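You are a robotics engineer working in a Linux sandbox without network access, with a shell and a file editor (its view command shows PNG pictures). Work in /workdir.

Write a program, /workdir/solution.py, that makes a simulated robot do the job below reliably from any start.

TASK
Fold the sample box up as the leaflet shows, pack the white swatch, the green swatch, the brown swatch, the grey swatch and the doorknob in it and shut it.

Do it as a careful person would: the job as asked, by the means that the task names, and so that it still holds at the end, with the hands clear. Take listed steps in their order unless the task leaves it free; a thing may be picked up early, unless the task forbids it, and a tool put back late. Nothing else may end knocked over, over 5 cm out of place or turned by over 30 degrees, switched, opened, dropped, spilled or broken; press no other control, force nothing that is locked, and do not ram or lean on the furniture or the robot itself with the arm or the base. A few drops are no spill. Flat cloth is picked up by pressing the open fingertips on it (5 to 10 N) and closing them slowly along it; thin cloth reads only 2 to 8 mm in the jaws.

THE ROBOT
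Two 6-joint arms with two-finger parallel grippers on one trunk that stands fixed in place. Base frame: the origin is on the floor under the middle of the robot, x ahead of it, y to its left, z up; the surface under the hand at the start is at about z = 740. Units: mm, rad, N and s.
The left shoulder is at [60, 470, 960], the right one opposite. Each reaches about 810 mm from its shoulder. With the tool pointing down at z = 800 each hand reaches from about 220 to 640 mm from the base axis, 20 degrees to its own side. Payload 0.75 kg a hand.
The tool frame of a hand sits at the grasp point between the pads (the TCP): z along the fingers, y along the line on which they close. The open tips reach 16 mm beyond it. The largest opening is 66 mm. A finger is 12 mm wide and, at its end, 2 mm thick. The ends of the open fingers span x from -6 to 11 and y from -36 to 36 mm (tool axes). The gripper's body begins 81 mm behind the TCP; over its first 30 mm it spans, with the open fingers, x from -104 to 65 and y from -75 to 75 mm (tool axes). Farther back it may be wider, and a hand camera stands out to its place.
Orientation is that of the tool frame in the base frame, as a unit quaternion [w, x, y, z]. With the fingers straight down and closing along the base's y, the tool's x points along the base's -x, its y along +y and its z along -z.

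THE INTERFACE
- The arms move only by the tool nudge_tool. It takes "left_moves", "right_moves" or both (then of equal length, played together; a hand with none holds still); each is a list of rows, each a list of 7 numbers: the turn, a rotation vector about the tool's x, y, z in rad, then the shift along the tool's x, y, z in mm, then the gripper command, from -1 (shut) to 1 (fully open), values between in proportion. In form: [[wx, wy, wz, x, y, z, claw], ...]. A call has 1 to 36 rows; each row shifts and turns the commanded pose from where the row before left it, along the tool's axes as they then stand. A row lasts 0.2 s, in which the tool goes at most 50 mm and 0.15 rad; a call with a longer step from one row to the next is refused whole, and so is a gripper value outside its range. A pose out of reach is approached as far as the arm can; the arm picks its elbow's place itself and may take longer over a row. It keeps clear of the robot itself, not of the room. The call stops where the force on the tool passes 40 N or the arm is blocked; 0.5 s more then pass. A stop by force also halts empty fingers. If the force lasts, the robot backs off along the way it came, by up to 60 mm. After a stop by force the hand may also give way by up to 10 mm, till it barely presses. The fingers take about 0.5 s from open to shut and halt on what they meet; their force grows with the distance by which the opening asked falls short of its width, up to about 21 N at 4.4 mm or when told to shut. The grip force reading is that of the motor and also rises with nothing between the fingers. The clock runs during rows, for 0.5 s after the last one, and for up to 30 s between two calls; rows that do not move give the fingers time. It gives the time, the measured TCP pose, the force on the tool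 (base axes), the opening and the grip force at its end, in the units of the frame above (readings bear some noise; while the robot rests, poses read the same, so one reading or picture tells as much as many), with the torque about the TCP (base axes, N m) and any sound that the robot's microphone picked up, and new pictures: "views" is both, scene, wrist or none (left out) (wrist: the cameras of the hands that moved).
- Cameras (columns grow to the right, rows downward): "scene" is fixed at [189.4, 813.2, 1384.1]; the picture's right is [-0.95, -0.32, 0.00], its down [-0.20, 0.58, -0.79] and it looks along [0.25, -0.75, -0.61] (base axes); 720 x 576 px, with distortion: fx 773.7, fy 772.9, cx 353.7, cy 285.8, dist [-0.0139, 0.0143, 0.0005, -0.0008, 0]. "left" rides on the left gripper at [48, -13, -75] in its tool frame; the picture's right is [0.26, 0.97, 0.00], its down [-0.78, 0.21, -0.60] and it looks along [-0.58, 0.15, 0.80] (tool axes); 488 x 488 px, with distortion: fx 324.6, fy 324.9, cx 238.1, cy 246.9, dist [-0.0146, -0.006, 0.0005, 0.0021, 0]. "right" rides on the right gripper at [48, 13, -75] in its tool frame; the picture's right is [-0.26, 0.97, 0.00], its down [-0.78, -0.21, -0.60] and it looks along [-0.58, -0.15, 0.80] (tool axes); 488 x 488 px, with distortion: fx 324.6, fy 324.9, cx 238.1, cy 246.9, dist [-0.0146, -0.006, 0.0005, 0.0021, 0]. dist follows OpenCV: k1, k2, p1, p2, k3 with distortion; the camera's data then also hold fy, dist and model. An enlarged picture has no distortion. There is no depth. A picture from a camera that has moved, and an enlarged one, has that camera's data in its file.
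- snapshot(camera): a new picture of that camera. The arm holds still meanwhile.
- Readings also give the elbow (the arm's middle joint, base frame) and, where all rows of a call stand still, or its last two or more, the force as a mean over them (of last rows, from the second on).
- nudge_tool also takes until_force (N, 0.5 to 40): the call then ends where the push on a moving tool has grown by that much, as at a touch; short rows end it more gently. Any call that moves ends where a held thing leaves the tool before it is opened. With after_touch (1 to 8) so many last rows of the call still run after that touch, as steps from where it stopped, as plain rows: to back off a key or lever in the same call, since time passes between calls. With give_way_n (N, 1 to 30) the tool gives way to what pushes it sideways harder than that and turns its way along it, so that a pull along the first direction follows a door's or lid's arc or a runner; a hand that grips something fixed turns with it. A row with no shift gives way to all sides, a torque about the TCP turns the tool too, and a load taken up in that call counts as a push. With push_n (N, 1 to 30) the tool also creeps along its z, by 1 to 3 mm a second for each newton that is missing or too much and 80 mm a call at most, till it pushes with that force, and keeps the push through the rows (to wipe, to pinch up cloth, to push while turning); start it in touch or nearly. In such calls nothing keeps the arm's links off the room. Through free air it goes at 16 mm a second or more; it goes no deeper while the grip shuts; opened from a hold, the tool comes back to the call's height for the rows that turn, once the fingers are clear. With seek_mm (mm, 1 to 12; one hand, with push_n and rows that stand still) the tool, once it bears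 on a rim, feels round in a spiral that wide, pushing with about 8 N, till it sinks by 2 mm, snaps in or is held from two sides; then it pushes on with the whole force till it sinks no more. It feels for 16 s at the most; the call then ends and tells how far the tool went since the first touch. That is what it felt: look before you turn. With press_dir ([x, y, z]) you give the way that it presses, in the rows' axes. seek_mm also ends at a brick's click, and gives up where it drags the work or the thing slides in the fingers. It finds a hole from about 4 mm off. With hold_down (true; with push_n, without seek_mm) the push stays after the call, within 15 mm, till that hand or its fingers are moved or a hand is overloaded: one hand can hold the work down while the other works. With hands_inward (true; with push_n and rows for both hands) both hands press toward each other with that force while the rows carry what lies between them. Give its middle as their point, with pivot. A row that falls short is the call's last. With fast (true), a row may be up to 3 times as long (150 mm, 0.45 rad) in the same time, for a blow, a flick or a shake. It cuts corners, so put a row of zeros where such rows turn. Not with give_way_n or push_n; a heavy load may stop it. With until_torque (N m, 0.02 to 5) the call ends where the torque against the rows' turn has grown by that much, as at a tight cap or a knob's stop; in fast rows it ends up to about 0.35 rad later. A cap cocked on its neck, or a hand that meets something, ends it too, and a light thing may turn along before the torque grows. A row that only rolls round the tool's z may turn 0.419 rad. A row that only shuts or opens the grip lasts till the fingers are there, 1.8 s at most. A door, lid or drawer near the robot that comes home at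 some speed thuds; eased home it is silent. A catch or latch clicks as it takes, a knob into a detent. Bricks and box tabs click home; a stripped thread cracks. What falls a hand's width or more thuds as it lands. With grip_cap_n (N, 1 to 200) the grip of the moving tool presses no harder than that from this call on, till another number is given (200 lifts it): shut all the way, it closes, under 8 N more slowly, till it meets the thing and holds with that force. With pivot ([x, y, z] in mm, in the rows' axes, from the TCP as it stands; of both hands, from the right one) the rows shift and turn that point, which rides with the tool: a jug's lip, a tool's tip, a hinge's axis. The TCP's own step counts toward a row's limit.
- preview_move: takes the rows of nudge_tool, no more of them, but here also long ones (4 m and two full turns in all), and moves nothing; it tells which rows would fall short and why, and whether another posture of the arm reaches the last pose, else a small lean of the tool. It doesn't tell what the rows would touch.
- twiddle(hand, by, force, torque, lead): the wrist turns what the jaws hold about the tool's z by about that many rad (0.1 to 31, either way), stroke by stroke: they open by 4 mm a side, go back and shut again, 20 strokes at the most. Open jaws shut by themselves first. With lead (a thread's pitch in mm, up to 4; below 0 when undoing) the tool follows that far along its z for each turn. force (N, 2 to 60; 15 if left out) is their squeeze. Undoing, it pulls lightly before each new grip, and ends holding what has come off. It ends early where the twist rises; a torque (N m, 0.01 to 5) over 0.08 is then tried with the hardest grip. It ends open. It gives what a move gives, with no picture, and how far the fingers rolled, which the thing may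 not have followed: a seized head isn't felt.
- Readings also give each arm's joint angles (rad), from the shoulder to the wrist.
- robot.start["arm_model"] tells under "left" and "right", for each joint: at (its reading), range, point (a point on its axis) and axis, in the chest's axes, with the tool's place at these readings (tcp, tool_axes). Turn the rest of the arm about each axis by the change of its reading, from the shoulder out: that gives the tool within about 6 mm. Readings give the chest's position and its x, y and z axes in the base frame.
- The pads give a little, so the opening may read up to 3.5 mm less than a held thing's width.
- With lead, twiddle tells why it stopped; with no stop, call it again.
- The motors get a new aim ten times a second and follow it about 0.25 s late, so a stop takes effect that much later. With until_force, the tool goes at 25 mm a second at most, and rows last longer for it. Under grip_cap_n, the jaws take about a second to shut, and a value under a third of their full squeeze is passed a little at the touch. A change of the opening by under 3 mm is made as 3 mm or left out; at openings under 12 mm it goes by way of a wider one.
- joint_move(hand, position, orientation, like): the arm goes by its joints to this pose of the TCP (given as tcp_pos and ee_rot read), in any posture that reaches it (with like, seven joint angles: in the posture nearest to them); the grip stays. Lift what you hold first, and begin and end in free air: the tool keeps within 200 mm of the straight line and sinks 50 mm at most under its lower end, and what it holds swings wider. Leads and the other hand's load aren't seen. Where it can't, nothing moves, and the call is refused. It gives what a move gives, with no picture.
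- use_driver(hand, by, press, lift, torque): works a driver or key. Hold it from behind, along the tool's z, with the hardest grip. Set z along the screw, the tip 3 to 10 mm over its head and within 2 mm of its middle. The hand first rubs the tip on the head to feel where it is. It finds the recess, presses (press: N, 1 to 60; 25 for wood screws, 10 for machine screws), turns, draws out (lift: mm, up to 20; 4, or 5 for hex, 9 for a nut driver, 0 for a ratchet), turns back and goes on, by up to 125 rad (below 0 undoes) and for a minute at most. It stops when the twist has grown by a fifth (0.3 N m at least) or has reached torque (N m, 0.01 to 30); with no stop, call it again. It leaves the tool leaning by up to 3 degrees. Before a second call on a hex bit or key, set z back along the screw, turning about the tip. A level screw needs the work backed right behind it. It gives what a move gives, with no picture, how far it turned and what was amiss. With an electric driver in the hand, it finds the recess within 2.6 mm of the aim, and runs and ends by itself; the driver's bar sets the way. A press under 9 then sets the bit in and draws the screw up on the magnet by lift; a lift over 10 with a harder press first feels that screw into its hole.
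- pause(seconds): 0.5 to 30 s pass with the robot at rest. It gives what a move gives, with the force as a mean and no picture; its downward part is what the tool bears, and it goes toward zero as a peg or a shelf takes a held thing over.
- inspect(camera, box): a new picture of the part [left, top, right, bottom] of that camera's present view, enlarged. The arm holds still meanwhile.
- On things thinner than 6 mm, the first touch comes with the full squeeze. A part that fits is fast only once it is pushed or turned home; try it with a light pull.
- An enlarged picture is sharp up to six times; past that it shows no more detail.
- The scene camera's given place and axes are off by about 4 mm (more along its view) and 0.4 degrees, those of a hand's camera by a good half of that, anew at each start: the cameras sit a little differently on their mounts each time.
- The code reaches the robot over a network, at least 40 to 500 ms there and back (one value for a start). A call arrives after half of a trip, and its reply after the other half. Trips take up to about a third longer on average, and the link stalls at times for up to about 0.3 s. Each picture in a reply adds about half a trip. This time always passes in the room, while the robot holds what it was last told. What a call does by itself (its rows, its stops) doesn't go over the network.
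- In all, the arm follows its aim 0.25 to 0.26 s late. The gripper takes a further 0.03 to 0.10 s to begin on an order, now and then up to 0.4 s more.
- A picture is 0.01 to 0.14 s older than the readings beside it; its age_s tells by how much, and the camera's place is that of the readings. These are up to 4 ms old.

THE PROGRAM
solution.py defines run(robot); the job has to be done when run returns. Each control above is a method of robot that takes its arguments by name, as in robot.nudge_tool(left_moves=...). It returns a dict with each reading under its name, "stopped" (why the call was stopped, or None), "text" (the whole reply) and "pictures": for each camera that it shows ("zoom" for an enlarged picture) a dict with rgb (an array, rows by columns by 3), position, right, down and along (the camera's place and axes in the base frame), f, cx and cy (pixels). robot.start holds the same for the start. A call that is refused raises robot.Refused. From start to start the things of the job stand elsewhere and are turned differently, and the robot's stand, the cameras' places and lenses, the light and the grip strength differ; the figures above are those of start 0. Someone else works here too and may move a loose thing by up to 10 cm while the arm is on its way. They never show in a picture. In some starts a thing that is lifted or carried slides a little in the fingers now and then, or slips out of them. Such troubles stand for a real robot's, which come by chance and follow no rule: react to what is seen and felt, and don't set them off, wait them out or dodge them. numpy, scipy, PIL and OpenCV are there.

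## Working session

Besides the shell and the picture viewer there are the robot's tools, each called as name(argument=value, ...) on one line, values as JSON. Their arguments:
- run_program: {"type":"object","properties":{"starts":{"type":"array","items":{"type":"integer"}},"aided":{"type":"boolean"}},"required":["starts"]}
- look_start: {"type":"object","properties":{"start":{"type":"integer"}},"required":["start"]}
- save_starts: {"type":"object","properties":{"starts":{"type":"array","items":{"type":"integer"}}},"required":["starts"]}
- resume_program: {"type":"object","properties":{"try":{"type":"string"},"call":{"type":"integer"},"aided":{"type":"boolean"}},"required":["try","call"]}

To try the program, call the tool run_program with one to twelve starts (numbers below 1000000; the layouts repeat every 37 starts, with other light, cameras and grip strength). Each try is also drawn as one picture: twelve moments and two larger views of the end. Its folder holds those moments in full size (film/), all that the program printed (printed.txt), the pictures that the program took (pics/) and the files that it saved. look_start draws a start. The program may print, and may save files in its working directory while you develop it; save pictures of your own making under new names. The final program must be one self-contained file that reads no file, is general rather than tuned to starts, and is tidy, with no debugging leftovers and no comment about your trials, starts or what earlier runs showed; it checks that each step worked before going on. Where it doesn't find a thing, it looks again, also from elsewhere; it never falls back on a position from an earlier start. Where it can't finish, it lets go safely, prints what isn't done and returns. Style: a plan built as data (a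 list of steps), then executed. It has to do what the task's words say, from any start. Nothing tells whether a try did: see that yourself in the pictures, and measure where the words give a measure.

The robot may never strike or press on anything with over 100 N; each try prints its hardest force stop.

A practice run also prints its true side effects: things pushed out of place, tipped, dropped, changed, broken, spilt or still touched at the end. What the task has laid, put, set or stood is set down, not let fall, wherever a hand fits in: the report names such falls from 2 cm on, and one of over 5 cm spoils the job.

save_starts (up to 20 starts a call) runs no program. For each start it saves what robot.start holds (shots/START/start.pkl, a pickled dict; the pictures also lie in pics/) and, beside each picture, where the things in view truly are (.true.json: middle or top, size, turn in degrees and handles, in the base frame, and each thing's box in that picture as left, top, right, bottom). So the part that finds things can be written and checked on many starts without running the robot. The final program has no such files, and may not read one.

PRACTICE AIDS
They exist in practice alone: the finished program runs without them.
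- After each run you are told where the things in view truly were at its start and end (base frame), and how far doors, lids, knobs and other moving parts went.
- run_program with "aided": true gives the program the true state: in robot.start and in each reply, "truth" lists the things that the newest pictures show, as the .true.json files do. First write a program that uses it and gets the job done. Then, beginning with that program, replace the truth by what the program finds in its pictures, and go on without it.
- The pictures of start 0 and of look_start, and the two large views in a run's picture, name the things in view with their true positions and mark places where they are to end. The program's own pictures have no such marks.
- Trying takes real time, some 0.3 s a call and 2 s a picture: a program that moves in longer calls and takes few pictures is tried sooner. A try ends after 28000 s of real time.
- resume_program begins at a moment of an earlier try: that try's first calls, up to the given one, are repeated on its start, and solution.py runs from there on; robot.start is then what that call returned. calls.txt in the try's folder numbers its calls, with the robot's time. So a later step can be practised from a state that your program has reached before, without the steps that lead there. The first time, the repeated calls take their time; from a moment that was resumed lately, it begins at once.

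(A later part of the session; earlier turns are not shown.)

```bash
cd /workdir && cat src/g_lid.py src/h_pack.py src/z_plan.py
```

```text
# ---------------------------------------------------------------------------- the lid

SHUT = {'back': 89.5, 'lid': 89.5, 'tuck': 88, 'near wing': 92, 'far wing': 92}


def on_outside(name, folds, distance, off=CARD / 2):
    """The point v + iz of a flap's outer face, this far from its crease, in the box's frame."""
    box = Box(np.zeros(3), folds)
    return complex(*place(inverse(box.frame) @ box.flap(name), [0, distance, -off])[1:])


def in_profile(job, point, pointing, facing):
    """Tips at v + iz, the fingers at an angle from straight down towards +v, closing along u."""
    z = np.array([0, np.sin(pointing * DEG), -np.cos(pointing * DEG)])
    return job.box.frame @ tips(aim(z, np.cross([facing, 0, 0], z)), [0, point.real, point.imag])


def spanning(job, rear_tip, front_tip, facing, force=0j, slack=0):
    """A waypoint with the two tips at these points v + iz."""
    across, middle, frame = front_tip - rear_tip, (front_tip + rear_tip) / 2, job.box.frame
    axes = aim([0, across.imag, -across.real], [facing, 0, 0])
    return Way(frame @ tips(axes, [0, middle.real, middle.imag]), abs(across) + slack,
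               frame[:3, :3] @ [0, force.real, force.imag])


def hold_front(job, hand):
    """Keeps the box down by the top of its front wall, where the lid has room to come over."""
    def path(facing):
        tool = in_profile(job, 88 + 57.5j, -45, facing)
        return [raised(tool, 50), tool]

    option = job.choose([hand], {(facing,): 0 for facing in FACINGS}, path, 0).option
    job.approach(hand, lambda: path(*option)[0], 0)
    job.land(hand, path(*option)[1], 18)
    job.engaged.add(hand)


def raise_back(job, hand):
    """Swings the back wall and the lid up by a wing, so that they stay off the table."""
    name = 'near wing'

    def path(facing, slant):
        frames = []
        for angle in np.linspace(job.box.folds['back'], 92, 9):
            box = job.box.folded({'back': angle, name: min(job.box.folds[name], 97)})
            wing, lean = box.flap(name), (slant + 0.12 * angle) * DEG
            z = -wing[:3, 1] * np.cos(lean) + wing[:3, 0] * np.sin(lean)
            frames.append(tips(aim(z, np.cross(wing[:3, 2], z) * facing), place(wing, [-235, 24, 0])))
        return [backed(frames[0], 50), *frames]

    options = {(facing, slant): 0.1 * (45 - slant) for facing in FACINGS for slant in (35, 40, 45)}
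    hold_front(job, OTHER[hand])
    option = job.choose([hand], options, path, 20).option
    job.approach(hand, lambda: path(*option)[0], 26)
    _, *frames = path(*option)
    pinch(job, hand, frames[0])
    job.foresee({'back': 33, 'lid': 0}, 5)
    job.move(hand, *frames[1:], step=14)
    job.wait(5)
    job.move(hand, *frames[-2:-6:-1], Way(width=26, rows=3), Way(backed(frames[-5], 70), step=25), step=14)
    job.leave(OTHER[hand], 70)
    job.check(hand)
    if job.box.folds['back'] < 20:
        raise Trouble('the back wall has not stayed up')


def push_path(job, facing):
    """Shut fingertips stand the back wall up and bring the lid most of the way over."""
    start = job.box.folds['back'], job.box.folds['lid']
    keys = [(*start, 140, 75, 25), (*start, 140, 75, 3), (55, 0, 140, 75, 3), (72, 0, 110, 75, 3),
            (90, 0, 100, 70, 3), (90, 15, 100, 65, 3), (90, 30, 100, 60, 3), (90, 46, 100, 52, 3),
            (90, 64, 100, 48, 3)]
    keys = keys[:2] + [(max(back, start[0]), max(lid, start[1]), *rest) for back, lid, *rest in keys[2:]]
    frames = [in_profile(job, on_outside('lid', {'back': back, 'lid': lid}, distance, off), pointing, facing)
              for back, lid, distance, pointing, off in keys]
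    behind = moved(frames[0], job.box.frame[:3, 1] * -80)
    return [raised(behind, 120), behind, *frames]


def tuck_path(job, facing):
    """The jaws span the lid's edge, bend the tuck flap under and lead it in behind the front wall."""
    def astride_edge(lid, tuck, reach, force=0j, slack=0):
        folds = {'back': 90, 'lid': lid, 'tuck': tuck}
        return spanning(job, on_outside('lid', folds, 145), on_outside('tuck', folds, reach), facing, force, slack)

    def on_lid(lid, slope):
        rear_tip = on_outside('lid', {'back': 90, 'lid': lid}, 152)
        return spanning(job, rear_tip, rear_tip + 34 * turned(-slope), facing, -4j)

    tuck = job.box.folds['tuck']
    above = astride_edge(np.clip(job.box.folds['lid'], 55, 66), tuck, 30, slack=15)
    return [replace(above, tool=backed(above.tool, 50)), astride_edge(66, tuck, 30),
            astride_edge(67, 88, 30, -3 - 1j), astride_edge(69, 106, 30, -6 - 1j),
            astride_edge(75, 106, 27, -5 - 3j), astride_edge(81, 101, 20, -5 - 4j), on_lid(84, 15), on_lid(90, 2)]


def shut_lid(job, pusher):
    """Brings the lid over with its wings inside the walls, and tucks its flap in."""
    hand, options, before = OTHER[pusher], {(facing,): 0 for facing in FACINGS}, dict(job.box.folds)
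    hold_front(job, hand)
    job.engaged.discard(hand)
    facing = job.choose([pusher], options, lambda facing: push_path(job, facing), 0).option[0]
    job.engaged.add(hand)
    job.approach(pusher, lambda: push_path(job, facing)[0], 0)
    _, *frames = push_path(job, facing)
    job.move(pusher, *frames[:2], free=True)
    job.engaged.add(pusher)
    ajar = [{'back': 49, 'lid': 22, 'tuck': before['tuck']}]
    job.foresee({'back': 90, 'lid': 61, 'near wing': 92, 'far wing': 94}, 2.5, ajar)
    job.move(pusher, *frames[2:], step=12)
    job.leave(hand, 8)
    job.move(hand, backed(job.arms[hand].goal(), 70))
    job.belief.loosen(5, 1)
    option = job.choose([hand], options, lambda facing: tuck_path(job, facing), 40).option
    job.move(hand, raised(job.arms[hand].goal(), 70))
    job.approach(hand, lambda: tuck_path(job, *option)[0].tool, tuck_path(job, *option)[0].width)
    _, first, *ways = tuck_path(job, *option)
    job.move(hand, first, step=8)
    job.engaged.add(hand)
    stop, rearward = in_profile(job, -95 + 42j, 53, facing), -job.box.frame[:3, 1]
    job.move(pusher, backed(job.arms[pusher].goal(), 50), raised(moved(stop, 60 * rearward), 60),
             moved(stop, 25 * rearward), Way(stop, step=6), step=20)
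    job.move(hand, *ways, step=6)
    job.press(hand, 10)
    job.foresee(SHUT, 2, [*ajar, {'lid': 74}])
    job.move(pusher, backed(stop, 70))
    job.wait(6)
    job.leave(hand, 80)
    job.engaged.clear()
    job.wait(5)
    job.find_box()
    if min(job.box.folds['back'], job.box.folds['lid']) < 84:
        raise Trouble('the lid is not shut')


# ---------------------------------------------------------------------------- carrying the things

SEARCH_SPOTS = [(x, side * y) for x, y in ((300, 400), (390, 370), (480, 400), (560, 320), (250, 300), (450, 240),
                                            (330, 530), (500, 520), (650, 330), (330, 180), (580, 180))
                for side in (1, -1)]
TABLE_SPOTS = grid((220, -680), (640, 680), 10)
BLANK_AREA = np.array([(side * u, v, 0) for u, v in ((175, 160), (115, 215), (160, -315), (100, -372))
                       for side in (-1, 1)])
FRONT_AREA = np.array([(-90, 290, 0), (90, 290, 0)])
SLOTS = dict(zip(THINGS, [(46, 30, 0), (-46, 30, 0), (-52, -41, 90), (52, -41, 90), (0, -45, 0)]))
GRIP_WIDTHS = {name: (25, 36) if name == KNOB else (44, 54) for name in THINGS}


def bulk(name, spot, fingers=False):
    """Balls that fill a thing, and if asked for also the room that fingers need beside it."""
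    if name == KNOB:
        balls = [(0, 0, 9, KNOB_RADIUS + 18 * fingers)]
    else:
        balls = [(x, y, 9, 9) for x in (-30, -10, 10, 30) for y in (-17, 0, 17)]
        balls += [(0, y, 9, 14) for y in (-36, 36) if fingers]
    balls = np.array(balls, float)
    return np.c_[place(on_table(spot), balls[:, :3]), balls[:, 3]]


def grasp_at(spot, in_box, lean, roll=0, turn=0):
    """The tool's frame round a thing: leaning along it, and for want of reach rolled or turned a little."""
    axes = rot_z(turn * DEG) @ rot_y(lean * DEG) @ rot_x(roll * DEG) @ np.diag([-1, 1, -1])
    height = 3.5 + CARD * in_box + 5 * abs(np.sin(lean * DEG)) + OPEN / 2 * abs(np.sin(roll * DEG))
    return on_table(spot) @ tips(axes, [0, 0, height])


class Job(Rig):
    """The rig, with what is known of the things and of where the table is bare."""

    def __init__(self, robot):
        super().__init__(robot)
        self.things, self.lost_at = {}, []
        self.bare = np.zeros(len(TABLE_SPOTS), bool)

    def others(self, name, fingers=False):
        balls = [bulk(thing.name, thing.spot, fingers) for thing in self.things.values() if thing.name != name]
        return np.vstack([np.zeros((0, 4)), *balls])

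    def notice(self, shot):
        """Takes in what a picture shows of the table and of the things that are not yet located."""
        sighting = Sighting(self.belief, shot)
        self.bare |= sighting.under(sighting.cardness, TABLE_SPOTS, np.zeros((1, 3)))[:, 0] < -0.4
        found = sighting.things()
        if self.box.folds['front'] > 80:
            found.update(Sighting(self.belief, shot, True).things(self.box.spot[:2] - 90, self.box.spot[:2] + 90))
        for name, thing in found.items():
            known = self.things.get(name)
            alone = gap(bulk(name, thing.spot), self.others(name)) > -8
            if alone and (not known or thing.score > known.score and not known.in_box):
                self.things[name] = thing

    def view_table(self, x, y, distance):
        hand = 'left' if y > self.box.spot[1] else 'right'
        with suppress(Trouble):
            self.notice(self.view(hand, np.array([x, y, TABLE]), distance, 0))

    def locate(self, *names):
        """Looks for things: where they were lost, where the scene camera shows them, then all over."""
        def missing():
            return [name for name in names if name not in self.things]

        while missing() and self.lost_at:
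            self.view_table(*self.lost_at.pop(), 340)
        if missing():
            for hand in HANDS:
                self.park(hand)
            for name, hint in Sighting(self.belief, self.shot('scene')).things().items():
                if name in missing():
                    self.view_table(*hint.spot[:2], 300)
        for x, y in [self.box.spot[:2] + [0, side] for side in (40, -40) if self.box.folds['front'] > 80] + SEARCH_SPOTS:
            if missing():
                self.view_table(x, y, 360)
        if missing():
            raise Trouble(f'the {missing()[0]} is nowhere to be seen')

    def confirm(self, hand, name, spot, in_box):
        """Looks from where the hand is whether a thing lies at a spot."""
        thing = Sighting(self.belief, self.shot(hand), in_box).confirm(name, spot)
        if not thing:
            self.things.pop(name, None)
            self.lost_at = [spot[:2]]
            raise Trouble(f'the {name} is not where it was')
        self.things[name] = thing


def choose_carry(job, name, goals, into_box):
    """The hand, the grasp (turn of the thing's frame, lean, roll, turn) and the goal that are easiest."""
    spot, plans = job.things[name].spot, []
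    around = np.vstack([standing_card(job.box), job.others(name)])
    easel = max(EASEL_FOOT, spot[0] + 45)
    spins = np.arange(0, 360, 20) if name == KNOB else (0, 180)
    slants = [(0, 0)] if name == KNOB else itertools.product((0, 10, -10), (0, 15, -15))
    grasps = {(spin, roll, turn): 1.2 * abs(roll) + 0.5 * abs(turn) for roll, turn in slants for spin in spins}
    for hand, lean in itertools.product(HANDS, (0, 10, -10, 20, -20, 30, -30, 38, -38, 45, -45)):
        def pick(spin, roll, turn):
            tool = grasp_at(spot + [0, 0, spin * DEG], False, lean, roll, turn)
            return [backed(tool, 55), tool, raised(tool, 35)]

        def put(*goal):
            tool = grasp_at(goal, into_box, lean)
            return [raised(tool, 68 if into_box else 35), tool]

        if not plans or 0.15 * abs(lean) < min(plans)[0]:
            with suppress(Trouble):
                first = job.choose([hand], grasps, pick, OPEN, card=around, easel=easel)
                last = job.choose([hand], goals, put, GRIP_WIDTHS[name][1], card=around)
                spin, roll, turn = first.option
                plans.append((first.cost + last.cost + 0.15 * abs(lean), hand, (spin, lean, roll, turn), last.option))
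    if not plans:
        raise Trouble(f'there is no way to carry the {name}')
    return min(plans)[1:]


def carry(job, name, hand, grasp, goal, into_box):
    """Picks a thing up, carries it low and sets it down at a spot."""
    spin, lean, roll, turn = grasp
    least, most = GRIP_WIDTHS[name]

    def around():
        return grasp_at(job.things[name].spot + [0, 0, spin * DEG], False, lean, roll, turn)

    def still_held():
        if not least < job.width(hand) < most:
            raise Trouble(f'the {name} is not in the hand')

    job.travel(hand, backed(around(), 125 if job.arms[hand].reaches(backed(around(), 125)) else 55), OPEN)
    job.confirm(hand, name, job.things[name].spot, False)
    job.move(hand, backed(around(), 55), step=20, free=True)
    job.confirm(hand, name, job.things[name].spot, False)
    tool = around()
    job.lost_at = [job.things.pop(name).spot[:2]]
    job.move(hand, backed(tool, 28), tool, step=12, free=True)
    job.move(hand, Way(width=0, rows=3), hold=3)
    still_held()
    job.carrier, job.carried_from = hand, tool
    along, _, _ = twist(tool, job.arms[hand].tool())[3:]
    rise = job.arms[hand].tool()[2, 3] - tool[2, 3] + OPEN / 2 * abs(np.sin(roll * DEG))
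    down = raised(grasp_at(goal, into_box, lean) @ pose(at=[along, 0, 0]), rise + along * np.sin(lean * DEG))
    try:
        job.move(hand, raised(tool, 35), step=12)
        still_held()
        job.travel(hand, raised(down, 68 if into_box else 35))
        still_held()
        job.move(hand, raised(down, 10), step=12, free=True)
        job.move(hand, raised(down, -2), step=4)
        still_held()
    finally:
        job.lost_at.append(job.arms[hand].tool()[:2, 3])
    job.carrier, width = None, job.width(hand) + 9
    job.move(hand, Way(width=width, rows=3))
    job.move(hand, Way(raised(down, 25), step=10), raised(down, 70))
    above = backed(raised(down, 30), 95)
    job.travel(hand, above if job.arms[hand].reaches(above) else raised(down, 70), OPEN)
    job.confirm(hand, name, np.array(goal), into_box)
    job.lost_at = []


def work_area(job):
    """The outline of the part of the table that the blank and the fingers sweep while it is folded."""
    points = [place(job.box.frame, BLANK_AREA), place(on_table(np.multiply(AT_FRONT, [1, 1, DEG])), FRONT_AREA)]
    points += [place(on_table(np.multiply(station, [1, 1, DEG])), BLANK_AREA) for station in STATIONS]
    return cv2.convexHull(np.vstack(points)[:, :2].astype('f4'))[:, 0]


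def apart_from(area, name, spot):
    return -max(inside(area, ball[:2]) + ball[3] for ball in bulk(name, spot))


def parking_spots(job, name):
    """Spots on the bare table beside the work area, with what each costs."""
    area, others, side = work_area(job), job.others(name, True), np.sign(job.things[name].spot[1])
    bare, spots = job.bare | (cdist(TABLE_SPOTS, others[:, :3] * [1, 1, 0]).min(1, initial=99) < 15), {}
    unsure = TABLE_SPOTS[~bare & (TABLE_SPOTS[:, 1] * side > 300)]
    for x, y, _ in grid((270, 340), (570, 620), 15):
        for yaw in (0,) if name == KNOB else np.arange(0, 180, 45) * DEG:
            spot = (x, side * y, yaw)
            if inside(area, spot[:2]) < -20 and apart_from(area, name, spot) > 14:
                free = gap(bulk(name, spot, True), others)
                if free > 0 and gap(bulk(name, spot), np.c_[unsure + [0, 0, TABLE + 9], 0 * unsure[:, 0]]) > 8:
                    for spin in np.arange(0, 360, 45 if name == KNOB else 180) * DEG:
                        spots[x, side * y, yaw + spin] = 0.02 * abs(x - 400) + 0.03 * y + 0.2 * max(25 - free, 0)
    return dict(sorted(spots.items(), key=lambda entry: entry[1])[:300])


def set_aside(job, name):
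    """Carries a thing to a free spot beside the work area."""
    side = np.sign(job.things[name].spot[1])
    for x in (330, 430, 530, None):
        spots = parking_spots(job, name)
        if len(spots) > 100 or x is None:
            break
        job.view_table(x, side * 470, 380)
    carry(job, name, *choose_carry(job, name, spots, False), False)


def make_way(job, name):
    job.locate(*THINGS)
    if apart_from(work_area(job), name, job.things[name].spot) < 6:
        set_aside(job, name)


def places_in_box(job, name):
    """Free spots on the box's floor, with what each costs; the thing's own slot costs least."""
    box, others, spots = job.box, job.others(name), {}
    spare = [(u, v, yaw) for u, v, _ in grid((-78, -60), (78, 60), 12) for yaw in (0, 90)]
    for u, v, yaw in [SLOTS[name]] + spare:
        spot = np.r_[place(box.frame, [u, v, 0])[:2], box.spot[2] + yaw * DEG]
        reach = np.abs(place(inverse(box.frame), bulk(name, spot)[:, :3]) + [0, 2, 0])[:, :2].max(0)
        if (reach + (KNOB_RADIUS if name == KNOB else 9) < [100, 81]).all() and gap(bulk(name, spot), others) > 2:
            for spin in np.arange(0, 360, 30 if name == KNOB else 180) * DEG:
                spots[(*spot[:2], spot[2] + spin)] = 0 if (u, v, yaw) == SLOTS[name] else 40
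    return spots


def pack(job, name):
    """Lays a thing on the box's floor, by way of a nearer spot if one grasp cannot do it."""
    job.locate(name)
    if job.things[name].in_box:
        return
    try:
        plan = choose_carry(job, name, places_in_box(job, name), True)
    except Trouble:
        set_aside(job, name)
        plan = choose_carry(job, name, places_in_box(job, name), True)
    carry(job, name, *plan, True)
    job.check(plan[0])


# ---------------------------------------------------------------------------- getting ready

GAUGING_VIEWS = [((0, 60), 330, 0, 10), ((-100, 90), 230, -90, 0), ((100, 90), 250, 90, 25),
                 ((-30, 130), 200, 0, 25)]


def gauge(job):
    """Finds the blank, and from pictures of it how far the arms and the cameras are off."""
    belief, shots = job.belief, []

    def take_in(shot):
        if all(shot.name != earlier.name for earlier in shots):
            belief.balance(shot)
        lost = belief.spread(belief.SPOT.start) > 20
        belief.see(shot, search=(160, 50) if lost else (50, 12))
        shots.append(shot)

    belief.forget()
    take_in(job.shot('scene'))
    for hand in HANDS:
        for (u, v), distance, roll, tilt in GAUGING_VIEWS:
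            u, v, roll = (u, v, roll) if hand == 'left' else (u, -110 - v, -roll)
            take_in(job.view(hand, place(job.box.frame, [u, v, 0]), distance, roll, tilt))
        job.park(hand)
    belief.forget()
    for hand in HANDS:
        belief.see_fingertips(hand, [shot for shot in shots if shot.name == hand])
    fitting = [shot.name for shot in shots if belief.see(shot)]
    if any(fitting.count(hand) < len(GAUGING_VIEWS) - 1 for hand in HANDS):
        raise Trouble('the pictures of the blank do not agree')
    belief.gauged = True


# ---------------------------------------------------------------------------- the plan

# Stations (x, y, yaw in degrees) to which the box is slid, so that each fold is within easy reach.
AT_NEAR_SIDE, AT_FAR_SIDE, AT_BACK, AT_FRONT = (420, 80, 0), (395, 70, 10), (400, -13, 0), (390, 55, 0)
AT_NEAR_WING, AT_FAR_WING = (437, 40, 0), (405, 40, 0)
STATIONS = (AT_NEAR_SIDE, AT_FAR_SIDE, AT_BACK, AT_FRONT, AT_NEAR_WING, AT_FAR_WING)
ON_LID, ON_FRONT = [(0, -200), (0, -240), (-40, -200)], [(0, 170), (0, 115), (-40, 170)]
ATTEMPTS = 5

Step = namedtuple('Step', 'title action arguments station done', defaults=((), None, None))

PLAN = [
    Step('find the blank and gauge the arms', gauge),
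    *[Step(f'see that the {name} is out of the way', make_way, (name,)) for name in THINGS],
    Step('raise the first side wall', first_side),
    Step('raise the near side wall', crease_flap, ('near side',), AT_NEAR_SIDE, creased),
    Step('raise the far side wall', crease_flap, ('far side',), AT_FAR_SIDE, creased),
    Step('turn in the far front ear', turn_ear, ('far front ear', 'left', 132, ON_LID), AT_FAR_SIDE),
    Step('turn in the near front ear', turn_ear, ('near front ear', 'left', 132, ON_LID), AT_FAR_SIDE),
    Step('turn in the far back ear', turn_ear, ('far back ear', 'right', 155, ON_FRONT), AT_BACK),
    Step('turn in the near back ear', turn_ear, ('near back ear', 'right', 155, ON_FRONT), AT_BACK),
    Step('prise up the inner wall', prise_top, ('left',), AT_BACK),
    Step('crease the top of the front wall', crease_flap, ('top',), AT_FRONT, creased),
    Step('raise the front wall and lock it over the ears', roll_front, ('left',), AT_FRONT),
    Step('fold in the far wing', crease_flap, ('far wing',), AT_FAR_WING, creased),
    Step('fold in the near wing', crease_flap, ('near wing',), AT_NEAR_WING, creased),
    Step('fold in the tuck flap', crease_flap, ('tuck',), AT_NEAR_WING, creased),
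    Step('raise the back wall and the lid', raise_back, ('right',), AT_BACK),
    *[Step(f'pack the {name}', pack, (name,), AT_BACK) for name in THINGS],
    Step('shut the lid', shut_lid, ('right',), AT_BACK),
]


def carry_out(job, step):
    """Does a step, and tells whether it worked; after trouble it lets go, looks again and repeats it."""
    for attempt in range(ATTEMPTS):
        try:
            if attempt and job.belief.gauged:
                job.find_box()
            if step.done and step.done(job, *step.arguments):
                return True
            if step.station:
                bring_box(job, step.station)
            step.action(job, *step.arguments)
            return True
        except (Trouble, job.robot.Refused) as trouble:
            print(f'Trying to {step.title}: {trouble}.')
            with suppress(Trouble, job.robot.Refused):
                job.let_go()
    return False


def run(robot):
    job = Job(robot)
    left_over = list(itertools.dropwhile(lambda step: carry_out(job, step), PLAN))
    for hand in HANDS:
        with suppress(Trouble, robot.Refused):
            job.park(hand)
    if left_over:
        print('Not done:', '; '.join(step.title for step in left_over))
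    else:
        print('The box is folded, packed and shut.')
```

```bash
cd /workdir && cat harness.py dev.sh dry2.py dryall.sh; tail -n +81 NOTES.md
```

```text
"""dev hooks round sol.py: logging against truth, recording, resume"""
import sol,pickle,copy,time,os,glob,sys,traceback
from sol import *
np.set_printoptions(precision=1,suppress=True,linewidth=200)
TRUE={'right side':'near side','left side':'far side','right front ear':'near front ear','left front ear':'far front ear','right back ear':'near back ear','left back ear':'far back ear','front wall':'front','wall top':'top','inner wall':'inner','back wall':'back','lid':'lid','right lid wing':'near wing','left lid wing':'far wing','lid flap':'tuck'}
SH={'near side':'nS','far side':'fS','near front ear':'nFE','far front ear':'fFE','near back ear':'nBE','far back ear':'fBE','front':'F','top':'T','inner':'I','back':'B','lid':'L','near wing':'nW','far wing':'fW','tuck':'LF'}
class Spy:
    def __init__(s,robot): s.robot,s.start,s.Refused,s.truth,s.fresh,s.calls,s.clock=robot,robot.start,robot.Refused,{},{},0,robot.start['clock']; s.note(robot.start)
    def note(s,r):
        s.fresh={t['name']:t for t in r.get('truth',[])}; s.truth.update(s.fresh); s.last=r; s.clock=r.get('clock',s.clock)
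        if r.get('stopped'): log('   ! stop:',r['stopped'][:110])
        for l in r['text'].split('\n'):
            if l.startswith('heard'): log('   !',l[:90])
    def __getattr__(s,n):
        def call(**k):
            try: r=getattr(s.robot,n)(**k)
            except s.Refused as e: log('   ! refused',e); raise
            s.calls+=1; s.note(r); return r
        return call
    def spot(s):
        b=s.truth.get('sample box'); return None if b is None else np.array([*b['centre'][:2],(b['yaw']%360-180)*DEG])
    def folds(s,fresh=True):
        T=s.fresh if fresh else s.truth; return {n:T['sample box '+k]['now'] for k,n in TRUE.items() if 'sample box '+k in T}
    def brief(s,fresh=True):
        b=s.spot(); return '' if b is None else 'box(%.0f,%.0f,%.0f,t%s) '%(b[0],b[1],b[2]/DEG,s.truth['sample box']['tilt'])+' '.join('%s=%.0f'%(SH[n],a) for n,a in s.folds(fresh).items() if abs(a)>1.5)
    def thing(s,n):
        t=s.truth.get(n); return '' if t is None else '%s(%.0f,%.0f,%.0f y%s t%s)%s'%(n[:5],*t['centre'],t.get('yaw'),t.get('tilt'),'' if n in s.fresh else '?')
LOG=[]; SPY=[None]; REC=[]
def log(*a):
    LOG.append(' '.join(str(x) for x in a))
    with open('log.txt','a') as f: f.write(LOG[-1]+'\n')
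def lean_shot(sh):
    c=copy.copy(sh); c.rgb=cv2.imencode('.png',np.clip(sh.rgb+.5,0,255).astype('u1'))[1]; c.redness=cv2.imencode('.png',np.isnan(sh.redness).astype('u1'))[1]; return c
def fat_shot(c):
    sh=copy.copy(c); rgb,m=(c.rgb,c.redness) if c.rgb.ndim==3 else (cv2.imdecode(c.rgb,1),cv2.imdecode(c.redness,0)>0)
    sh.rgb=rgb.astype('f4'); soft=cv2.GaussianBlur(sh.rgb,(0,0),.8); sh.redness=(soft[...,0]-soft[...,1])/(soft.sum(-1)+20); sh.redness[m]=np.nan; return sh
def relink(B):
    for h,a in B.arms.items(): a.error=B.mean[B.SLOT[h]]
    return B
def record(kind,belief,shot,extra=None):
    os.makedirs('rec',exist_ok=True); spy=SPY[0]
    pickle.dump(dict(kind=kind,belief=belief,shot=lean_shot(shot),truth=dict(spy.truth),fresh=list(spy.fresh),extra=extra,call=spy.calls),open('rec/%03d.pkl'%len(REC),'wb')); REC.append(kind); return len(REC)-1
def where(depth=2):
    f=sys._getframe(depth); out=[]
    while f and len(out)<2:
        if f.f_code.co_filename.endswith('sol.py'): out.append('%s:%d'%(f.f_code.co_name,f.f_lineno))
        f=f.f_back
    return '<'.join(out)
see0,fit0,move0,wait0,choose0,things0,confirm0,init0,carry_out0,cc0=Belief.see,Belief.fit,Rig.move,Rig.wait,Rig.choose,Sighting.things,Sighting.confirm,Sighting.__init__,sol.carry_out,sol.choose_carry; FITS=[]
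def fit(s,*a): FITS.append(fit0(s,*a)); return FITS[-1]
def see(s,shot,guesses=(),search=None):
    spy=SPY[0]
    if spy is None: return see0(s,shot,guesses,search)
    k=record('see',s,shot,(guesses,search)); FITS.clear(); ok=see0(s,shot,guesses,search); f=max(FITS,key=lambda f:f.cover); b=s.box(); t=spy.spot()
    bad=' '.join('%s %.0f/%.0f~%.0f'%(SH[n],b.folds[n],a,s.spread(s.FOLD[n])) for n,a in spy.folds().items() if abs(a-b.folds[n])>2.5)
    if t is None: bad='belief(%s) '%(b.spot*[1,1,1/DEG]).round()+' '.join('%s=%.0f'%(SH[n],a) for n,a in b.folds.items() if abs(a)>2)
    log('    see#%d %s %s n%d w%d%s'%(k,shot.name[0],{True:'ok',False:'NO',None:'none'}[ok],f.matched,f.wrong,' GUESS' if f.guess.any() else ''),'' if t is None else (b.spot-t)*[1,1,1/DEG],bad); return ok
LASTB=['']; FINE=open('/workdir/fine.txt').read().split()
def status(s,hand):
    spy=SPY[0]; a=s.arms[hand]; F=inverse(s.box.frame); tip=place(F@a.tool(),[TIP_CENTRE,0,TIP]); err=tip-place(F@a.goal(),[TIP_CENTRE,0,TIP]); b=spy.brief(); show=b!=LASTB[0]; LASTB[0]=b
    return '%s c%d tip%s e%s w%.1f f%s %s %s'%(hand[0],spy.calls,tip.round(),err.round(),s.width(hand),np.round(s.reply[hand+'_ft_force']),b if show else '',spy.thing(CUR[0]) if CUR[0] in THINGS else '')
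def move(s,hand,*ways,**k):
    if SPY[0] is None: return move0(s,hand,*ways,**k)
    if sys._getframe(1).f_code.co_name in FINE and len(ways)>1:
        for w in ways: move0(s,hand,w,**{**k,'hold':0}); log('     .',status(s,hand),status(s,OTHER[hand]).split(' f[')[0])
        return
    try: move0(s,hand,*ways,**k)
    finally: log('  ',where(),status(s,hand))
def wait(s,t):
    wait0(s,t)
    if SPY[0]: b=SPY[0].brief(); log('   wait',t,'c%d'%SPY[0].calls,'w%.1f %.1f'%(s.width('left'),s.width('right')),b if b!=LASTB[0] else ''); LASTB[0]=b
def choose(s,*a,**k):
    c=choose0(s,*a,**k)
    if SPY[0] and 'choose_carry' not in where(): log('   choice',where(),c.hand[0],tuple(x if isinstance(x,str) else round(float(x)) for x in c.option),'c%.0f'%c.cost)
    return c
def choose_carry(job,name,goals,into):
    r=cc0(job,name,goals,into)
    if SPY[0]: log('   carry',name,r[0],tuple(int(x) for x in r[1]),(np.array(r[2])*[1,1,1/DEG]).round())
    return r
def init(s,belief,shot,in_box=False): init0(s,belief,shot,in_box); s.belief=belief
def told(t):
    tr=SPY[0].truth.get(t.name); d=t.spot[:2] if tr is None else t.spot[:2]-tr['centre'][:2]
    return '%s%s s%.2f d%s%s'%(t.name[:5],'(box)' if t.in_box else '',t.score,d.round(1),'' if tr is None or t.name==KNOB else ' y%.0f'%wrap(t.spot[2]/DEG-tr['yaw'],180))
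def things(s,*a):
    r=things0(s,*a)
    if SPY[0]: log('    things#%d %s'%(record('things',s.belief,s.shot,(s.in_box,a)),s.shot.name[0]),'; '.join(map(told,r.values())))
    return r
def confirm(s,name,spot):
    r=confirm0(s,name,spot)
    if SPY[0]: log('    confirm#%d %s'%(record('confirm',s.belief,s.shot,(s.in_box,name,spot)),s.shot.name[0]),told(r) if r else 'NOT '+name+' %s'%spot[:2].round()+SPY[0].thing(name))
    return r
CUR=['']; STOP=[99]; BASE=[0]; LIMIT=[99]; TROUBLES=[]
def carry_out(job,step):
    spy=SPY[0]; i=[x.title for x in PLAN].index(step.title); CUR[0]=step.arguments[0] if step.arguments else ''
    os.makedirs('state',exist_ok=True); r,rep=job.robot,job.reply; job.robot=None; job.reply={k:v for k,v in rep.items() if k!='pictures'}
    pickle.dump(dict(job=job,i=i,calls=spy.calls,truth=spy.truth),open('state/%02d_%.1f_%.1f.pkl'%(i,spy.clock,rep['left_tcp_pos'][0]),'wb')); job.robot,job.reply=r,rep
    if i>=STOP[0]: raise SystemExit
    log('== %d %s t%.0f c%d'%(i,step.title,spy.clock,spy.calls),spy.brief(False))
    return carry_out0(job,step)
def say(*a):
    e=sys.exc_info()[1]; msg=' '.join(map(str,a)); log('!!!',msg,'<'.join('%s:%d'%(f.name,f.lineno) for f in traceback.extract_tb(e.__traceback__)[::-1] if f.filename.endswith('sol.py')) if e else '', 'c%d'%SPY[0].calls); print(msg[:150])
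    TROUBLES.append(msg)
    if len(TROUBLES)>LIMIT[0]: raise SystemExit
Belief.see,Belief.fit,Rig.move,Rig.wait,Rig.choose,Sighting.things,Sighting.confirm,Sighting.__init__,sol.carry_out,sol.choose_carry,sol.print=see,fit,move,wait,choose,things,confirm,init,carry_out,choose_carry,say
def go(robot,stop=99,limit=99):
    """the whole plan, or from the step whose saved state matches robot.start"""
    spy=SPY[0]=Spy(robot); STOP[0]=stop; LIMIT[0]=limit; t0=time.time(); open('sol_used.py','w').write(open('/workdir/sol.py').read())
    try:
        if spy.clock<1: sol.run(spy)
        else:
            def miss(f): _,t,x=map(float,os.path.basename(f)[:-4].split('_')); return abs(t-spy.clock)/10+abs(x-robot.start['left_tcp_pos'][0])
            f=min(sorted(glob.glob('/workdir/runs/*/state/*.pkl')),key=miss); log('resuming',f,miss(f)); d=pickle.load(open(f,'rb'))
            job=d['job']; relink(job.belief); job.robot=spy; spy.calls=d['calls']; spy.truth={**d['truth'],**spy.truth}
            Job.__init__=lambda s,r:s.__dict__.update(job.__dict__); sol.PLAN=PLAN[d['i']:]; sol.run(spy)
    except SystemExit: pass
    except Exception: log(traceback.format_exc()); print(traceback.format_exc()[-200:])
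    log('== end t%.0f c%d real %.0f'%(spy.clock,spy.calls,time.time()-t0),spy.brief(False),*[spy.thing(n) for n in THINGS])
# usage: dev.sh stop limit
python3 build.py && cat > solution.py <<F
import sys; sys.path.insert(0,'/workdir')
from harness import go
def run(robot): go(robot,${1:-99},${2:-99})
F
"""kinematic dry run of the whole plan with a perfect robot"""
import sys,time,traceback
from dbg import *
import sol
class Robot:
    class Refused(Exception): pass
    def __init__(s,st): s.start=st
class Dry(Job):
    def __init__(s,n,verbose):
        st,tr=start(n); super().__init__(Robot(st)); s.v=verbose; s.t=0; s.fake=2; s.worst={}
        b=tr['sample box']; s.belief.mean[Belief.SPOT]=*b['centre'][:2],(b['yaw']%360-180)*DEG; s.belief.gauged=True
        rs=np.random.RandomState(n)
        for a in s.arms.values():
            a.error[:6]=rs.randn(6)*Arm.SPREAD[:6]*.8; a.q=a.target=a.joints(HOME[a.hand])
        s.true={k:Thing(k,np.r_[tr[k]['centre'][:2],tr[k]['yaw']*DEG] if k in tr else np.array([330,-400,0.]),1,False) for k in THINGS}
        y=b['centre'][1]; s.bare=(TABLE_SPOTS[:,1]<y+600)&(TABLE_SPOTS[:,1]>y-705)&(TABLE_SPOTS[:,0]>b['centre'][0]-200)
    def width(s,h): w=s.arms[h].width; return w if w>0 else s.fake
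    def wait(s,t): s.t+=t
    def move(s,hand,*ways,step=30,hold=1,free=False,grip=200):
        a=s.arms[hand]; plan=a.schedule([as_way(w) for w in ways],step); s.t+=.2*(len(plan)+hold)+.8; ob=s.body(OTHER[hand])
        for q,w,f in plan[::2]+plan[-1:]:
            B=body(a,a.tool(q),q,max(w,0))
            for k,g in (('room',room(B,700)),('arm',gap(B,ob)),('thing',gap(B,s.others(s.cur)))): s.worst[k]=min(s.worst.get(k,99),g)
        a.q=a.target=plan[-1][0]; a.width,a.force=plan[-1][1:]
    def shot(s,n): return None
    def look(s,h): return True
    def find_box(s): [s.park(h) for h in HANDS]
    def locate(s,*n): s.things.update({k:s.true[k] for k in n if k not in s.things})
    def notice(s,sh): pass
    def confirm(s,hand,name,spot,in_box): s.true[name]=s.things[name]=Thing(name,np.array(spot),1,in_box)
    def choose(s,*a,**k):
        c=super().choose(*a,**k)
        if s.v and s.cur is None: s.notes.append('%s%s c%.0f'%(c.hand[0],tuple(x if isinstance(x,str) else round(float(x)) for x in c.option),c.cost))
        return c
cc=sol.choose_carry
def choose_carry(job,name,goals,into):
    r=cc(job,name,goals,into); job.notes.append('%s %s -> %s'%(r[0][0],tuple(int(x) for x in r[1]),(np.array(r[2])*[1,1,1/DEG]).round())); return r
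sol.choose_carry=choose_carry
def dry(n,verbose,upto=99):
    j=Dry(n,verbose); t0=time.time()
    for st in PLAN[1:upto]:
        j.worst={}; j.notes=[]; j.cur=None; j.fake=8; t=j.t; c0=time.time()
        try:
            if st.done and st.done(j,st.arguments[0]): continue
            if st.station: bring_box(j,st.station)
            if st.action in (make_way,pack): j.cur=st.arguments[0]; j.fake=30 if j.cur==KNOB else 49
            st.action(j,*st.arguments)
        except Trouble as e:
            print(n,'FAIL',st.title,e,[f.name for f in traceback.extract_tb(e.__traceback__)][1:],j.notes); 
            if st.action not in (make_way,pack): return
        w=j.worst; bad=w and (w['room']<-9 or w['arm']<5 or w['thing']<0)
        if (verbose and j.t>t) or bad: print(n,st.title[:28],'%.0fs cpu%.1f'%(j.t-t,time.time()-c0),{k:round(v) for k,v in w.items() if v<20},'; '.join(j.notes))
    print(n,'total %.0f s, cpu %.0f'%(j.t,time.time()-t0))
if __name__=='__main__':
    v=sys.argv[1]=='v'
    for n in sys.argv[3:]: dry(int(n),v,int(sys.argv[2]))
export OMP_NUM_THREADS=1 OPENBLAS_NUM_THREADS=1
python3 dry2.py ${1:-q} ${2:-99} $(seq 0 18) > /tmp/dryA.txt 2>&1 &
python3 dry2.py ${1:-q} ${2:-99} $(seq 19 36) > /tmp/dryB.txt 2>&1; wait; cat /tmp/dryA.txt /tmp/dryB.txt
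```

```bash
cd /workdir && for d in runs/068_*; do echo $d $(grep -h heard $d/log.txt | tr -s ' ' | tr '\n' ';' | cut -c1-200); done; cat lg.sh st.sh; sed -n '/^== 14/,/^== 15/p' runs/068_start101/log.txt | tail -32 | cut -c1-210
```

```text
runs/068_start100
runs/068_start101 ! heard: click, click;
runs/068_start102
runs/068_start103
runs/068_start104
runs/068_start105
runs/068_start106 ! heard: click, click;
runs/068_start107
runs/068_start108
runs/068_start109 ! heard: click, click;
runs/068_start110
runs/068_start111 ! heard: click, click;
# lg.sh run_start step [maxlines]
awk -v s="$2" '/^== /{p=($2==s)} p' runs/$1*/log.txt | sed 's/\. / /g; s/\.\]/]/g; s/  */ /g; s/\[ /[/g' | head -${3:-400} | cut -c1-${4:-210}
# st.sh run step from_pattern maxlines : compact step log
bash lg.sh $1 $2 2000 400 | awk -v f="$3" '$0~f{p=1} p' | grep -v "choice\|press:978" | sed -E 's/<(roll_front|carry_out):[0-9]+//; s/ [nf]BE=[0-9]+//g; s/,t0\)/)/; s/the commanded pose is now the measured one//; s/stopped in //' | head -${4:-60} | cut -c1-170
   land:982<__init__:1492 r c455 tip[-103.  -35.    9.] e[ 2. -0.  3.] w65.3 f[-2. -4.  6.]  
   press:978<land:983 r c456 tip[-103.  -35.    9.] e[ 0. -0. -0.] w65.3 f[-3. -1. 10.] box(389,50,0,t0) nS=80 fS=88 nBE=90 fBE=91 F=88 T=75 I=4 
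   press:978<land:985 r c457 tip[-103.  -36.    8.] e[-0. -0. -0.] w64.9 f[-3. -1. 17.]  
   hold:1503<roll_front:1647 r c458 tip[-92. -37.   7.] e[-3. -1.  0.] w39.4 f[-7. -7. 18.] box(388,49,0,t0) nS=86 fS=88 nBE=90 fBE=91 F=88 T=75 I=4 
   follow:1601<roll_front:1648 l c459 tip[42. 78. 22.] e[ 2. -1.  4.] w28.6 f[-8.  9.  8.] box(388,49,0,t0) nS=90 fS=90 nBE=90 fBE=91 F=90 T=98 I=50 
   release:1510<roll_front:1650 r c460 tip[-101.  -36.    9.] e[ 2. -0.  0.] w65.6 f[5. 8. 6.] box(389,50,0,t0) nS=90 fS=90 nBE=90 fBE=91 F=90 T=98 I=50 
   leave:992<release:1511 r c461 tip[-98. -38.  91.] e[ 3. -2.  3.] w65.6 f[ 0.  0. -6.]  
   choice hold_down:1243<roll_front:1651 r (3, 40, 20, -150) c8
   travel:1067<approach:1160 r c462 tip[ 23. -23.  80.] e[ 3. -3.  4.] w0.0 f[ 8.  8. -4.] box(389,49,0,t0) nS=90 fS=90 nBE=90 fBE=91 F=90 T=98 I=50 
    see#98 r ok n39 w2 [ 0.3 -1.4  0.1] nBE 94/90~7 fBE 95/91~5
   land:981<hold_down:1245 r c464 tip[ 22. -19.  21.] e[2. 1. 1.] w0.0 f[-4. -5.  5.]  
   land:982<hold_down:1245 r c465 tip[ 20. -17.   9.] e[-0.  3.  3.] w0.0 f[-2. -1.  5.]  
   press:978<land:983 r c466 tip[ 20. -17.   8.] e[ 0.  0. -0.] w0.0 f[-1. -2.  9.] box(389,49,0,t0) nS=90 fS=90 nBE=90 fBE=91 F=90 T=98 I=51 
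   press:978<land:985 r c467 tip[ 20. -17.   8.] e[ 0.  0. -0.] w0.0 f[ 1. -1. 29.]  
   squeeze_tabs:1608<roll_front:1652 l c468 tip[41. 78.  7.] e[ 1. -1.  1.] w28.9 f[0. 3. 9.] box(389,49,0,t0) nS=90 fS=90 nBE=90 fBE=91 F=90 T=98 I=59 
   squeeze_tabs:1613<roll_front:1652 l c469 tip[41. 82.  7.] e[ 1. -0. -0.] w20.1 f[ 9. -7. -5.] box(389,49,0,t0) nS=89 fS=90 nBE=90 fBE=91 F=89 T=81 I=86 
   wait 3 c470 w8.5 0.0 box(389,49,0,t0) nS=88 fS=88 nBE=90 fBE=91 F=90 T=71 I=109
   squeeze_tabs:1618<roll_front:1652 l c471 tip[42. 88.  6.] e[ 2. -0.  1.] w8.5 f[ 6. -6. 14.] box(389,49,0,t0) nS=88 fS=88 nBE=90 fBE=91 F=90 T=74 I=107 
   roll_front:1654<carry_out:2115 l c472 tip[41. 87.  8.] e[ 1. -1.  3.] w39.4 f[ 3. -2. -5.] box(389,49,0,t0) nS=89 fS=89 nBE=90 fBE=91 F=90 T=80 I=99 
   leave:992<roll_front:1655 l c473 tip[41. 86. 88.] e[-0. -0.  0.] w39.4 f[-2.  2. -5.]  
    see#99 l ok n23 w0 [ 0.8 -2.5  0.1] nBE 94/90~7 fBE 95/91~5 T 90/80~2 I 90/99~2
   ! heard: click, click
   roll_front:1664<carry_out:2115 l c475 tip[40. 88. 81.] e[ 0. -1.  0.] w0.0 f[ 2. -1.  3.]  
   land:981<roll_front:1665 l c476 tip[41. 87. 69.] e[ 1. -1. -0.] w0.0 f[ 2. -2.  3.]  
   land:982<roll_front:1665 l c477 tip[39. 89. 56.] e[-1.  1.  1.] w0.0 f[ 2. -2.  5.]  
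   press:978<land:983 l c478 tip[39. 89. 56.] e[-0.  0. -0.] w0.0 f[ 2. -4. 13.]  
   press:978<land:985 l c479 tip[39. 89. 56.] e[ 0. -0. -0.] w0.0 f[-0. -1. 24.] box(389,49,0,t0) nS=89 fS=89 nBE=90 fBE=91 F=90 T=84 I=95 
   wait 3 c480 w0.0 0.0 box(389,49,0,t0) nS=89 fS=89 nBE=90 fBE=91 F=89 T=86 I=94
   leave:992<roll_front:1667 l c481 tip[ 41.  90. 126.] e[2. 1. 1.] w0.0 f[-0.  0. -5.]  
   leave:992<roll_front:1668 r c482 tip[ 20. -16.  88.] e[0. 0. 0.] w0.0 f[ 4.  4. -4.] box(389,50,0,t0) nS=89 fS=89 nBE=90 fBE=91 F=89 T=86 I=94 
    see#100 l ok n20 w0 [ 1.6 -3.1  0.2] nBE 94/90~7 fBE 95/91~5 T 90/86~2 I 90/94~2
== 15 fold in the far wing t935 c483 box(389,50,0,t0) nS=89 fS=89 nFE=77 fFE=84 nBE=90 fBE=91 F=89 T=86 I=94
```

```bash
cd /workdir && for s in 106 109 111 100 104; do echo "--- $s"; bash st.sh 068_start$s 14 'squeeze_tabs' 24 | grep -v "^ *see\|land:981\|leave" | cut -c1-140; done
```

```text
--- 106
 squeeze_tabs:1608 l c413 tip[41 79 4] e[1 0 -2] w29.1 f[0 1 9] box(394,42,0) nS=90 fS=90 nFE=90 fFE=90 F=90 T=97 I=61 
 squeeze_tabs:1613 l c414 tip[41 85 5] e[1 3 0] w15.3 f[6 -5 -2] box(394,42,0) nS=89 fS=89 nFE=90 fFE=90 F=89 T=72 I=100 
 wait 3 c415 w8.4 0.0 box(394,42,0) nS=88 fS=88 nFE=90 fFE=90 F=90 T=71 I=109
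 squeeze_tabs:1618 l c416 tip[41 89 4] e[1 1 2] w8.4 f[2 -1 18] box(394,42,0) nS=88 fS=88 nFE=90 fFE=90 F=90 T=72 I=108 
 roll_front:1654 l c417 tip[43 87 5] e[3 -1 3] w39.9 f[1 0 -5] box(394,42,0) nS=88 fS=88 nFE=90 fFE=90 F=90 T=76 I=103 
 roll_front:1664 l c420 tip[40 90 79] e[-0 2 -2] w0.0 f[-2 2 2] 
 land:982 l c422 tip[41 89 56] e[1 1 1] w0.0 f[1 0 5] box(394,42,0) nS=89 fS=89 nFE=90 fFE=90 F=90 T=80 I=99 
 ! heard: click, click
 wait 3 c425 w0.0 0.0 box(394,42,0) nS=89 fS=89 nFE=90 fFE=90 F=90 T=82 I=97
--- 109
 squeeze_tabs:1608 l c452 tip[40 80 5] e[0 2 -1] w28.3 f[-7 9 12] box(390,52,2) fS=90 nFE=90 fFE=90 F=90 T=97 I=62 
 squeeze_tabs:1613 l c453 tip[41 88 5] e[1 6 0] w11.2 f[4 -1 1] box(390,52,2) fS=88 nFE=90 fFE=90 F=90 T=70 I=108 
 wait 3 c454 w8.4 0.0 box(390,52,2) fS=88 nFE=90 fFE=90 F=90 T=71 I=109
 squeeze_tabs:1618 l c455 tip[41 89 5] e[1 1 2] w8.4 f[4 -3 19] box(390,52,2) fS=88 nFE=90 fFE=90 F=90 T=72 I=109 
 ! heard: click, click
 roll_front:1654 l c456 tip[44 90 6] e[4 2 3] w39.5 f[-1 1 -2] box(390,51,2) fS=89 nFE=90 fFE=90 F=90 T=80 I=99 
 roll_front:1664 l c459 tip[40 90 78] e[0 2 -3] w0.0 f[1 -0 3] box(390,51,2) nS=89 fS=89 nFE=90 F=90 T=80 I=99 
 land:982 l c461 tip[40 89 56] e[0 1 2] w0.0 f[1 -0 8] 
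 wait 3 c464 w0.0 0.0 box(390,51,2) nS=89 fS=89 nFE=90 F=89 T=85 I=94
--- 111
 squeeze_tabs:1608 l c386 tip[42 78 10] e[2 -0 4] w27.5 f[-6 9 10] box(387,36,1) fS=91 nFE=90 fFE=90 F=90 T=98 I=59 
 squeeze_tabs:1613 l c387 tip[42 82 10] e[2 -0 -0] w20.8 f[10 -6 -7] box(387,36,1) fS=89 nFE=90 fFE=90 F=89 T=85 I=80 
 wait 3 c388 w8.4 0.0 box(387,36,1) fS=88 nFE=90 fFE=90 F=90 T=71 I=109
 squeeze_tabs:1618 l c389 tip[42 88 10] e[2 -0 2] w8.4 f[4 -4 15] box(387,36,1) fS=88 nFE=90 fFE=90 F=90 T=72 I=109 
 roll_front:1654 l c390 tip[42 84 12] e[2 -4 4] w40.1 f[0 0 -5] box(387,36,1) fS=89 nFE=90 fFE=90 F=90 T=78 I=101 
 roll_front:1664 l c393 tip[40 86 83] e[-0 -2 3] w0.0 f[0 -1 3] box(387,36,1) nS=89 fS=89 nFE=90 fFE=90 F=90 T=80 I=99 
 ! heard: click, click
 land:982 l c395 tip[39 87 56] e[-1 -1 2] w0.0 f[0 -2 8] 
 wait 3 c398 w0.0 0.0 box(387,36,1) nS=89 fS=89 nFE=90 fFE=90 F=90 T=91 I=89
--- 100
 squeeze_tabs:1608 l c386 tip[45 80 14] e[5 1 8] w28.1 f[-10 13 12] box(397,33,1) nS=90 fS=90 nFE=90 fFE=90 F=90 T=98 I=56 
 squeeze_tabs:1613 l c387 tip[45 87 15] e[5 5 1] w12.2 f[7 -4 -9] box(397,33,1) nS=88 fS=88 nFE=90 fFE=90 F=90 T=70 I=104 
 wait 3 c388 w8.3 0.0 box(397,33,1) nS=88 fS=88 nFE=90 fFE=90 F=90 T=71 I=109
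 squeeze_tabs:1618 l c389 tip[44 89 15] e[4 1 2] w8.3 f[4 -4 9] 
 roll_front:1654 l c390 tip[44 85 21] e[4 -3 9] w40.3 f[-2 1 -6] box(397,33,1) nS=88 fS=88 nFE=90 fFE=90 F=90 T=70 I=109 
 roll_front:1664 l c393 tip[40 87 86] e[0 -1 6] w0.0 f[2 -2 3] box(397,33,1) nS=88 fS=88 nFE=90 fFE=90 F=90 T=70 I=108 
 land:982 l c395 tip[39 90 56] e[-1 2 2] w0.0 f[-9 8 7] 
 wait 3 c398 w0.0 0.0 
 travel:1067<park:1071 r c402 tip[-108 -410 226] e[-1 1 2] w0.0 f[6 3 1] 
 travel:1067<view:1117 l c403 tip[-16 46 210] e[1 -1 5] w66.0 f[-1 0 -6] 
--- 104
 squeeze_tabs:1608 l c426 tip[43 79 10] e[3 0 4] w27.5 f[2 2 8] box(392,42,1) fS=90 nFE=90 fFE=90 F=90 T=98 I=58 
 squeeze_tabs:1613 l c427 tip[43 88 11] e[3 6 1] w8.1 f[9 -6 -9] box(392,42,1) fS=88 nFE=90 fFE=90 F=90 T=71 I=109 
 wait 3 c428 w8.1 0.0 
 squeeze_tabs:1618 l c429 tip[44 88 11] e[4 0 3] w8.1 f[1 -2 12] 
 roll_front:1654 l c430 tip[44 84 16] e[4 -4 8] w40.0 f[4 -3 -5] box(392,42,1) fS=88 nFE=90 fFE=90 F=90 T=70 I=109 
 roll_front:1664 l c433 tip[41 86 86] e[1 -2 5] w0.0 f[-1 -1 3] box(392,42,1) nS=88 fS=88 fFE=90 F=90 T=70 I=108 
 land:982 l c435 tip[38 90 56] e[-2 2 1] w0.0 f[-5 4 6] box(392,42,1) fS=88 nFE=90 fFE=90 F=90 T=70 I=108 
 wait 3 c438 w0.0 0.0 
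```

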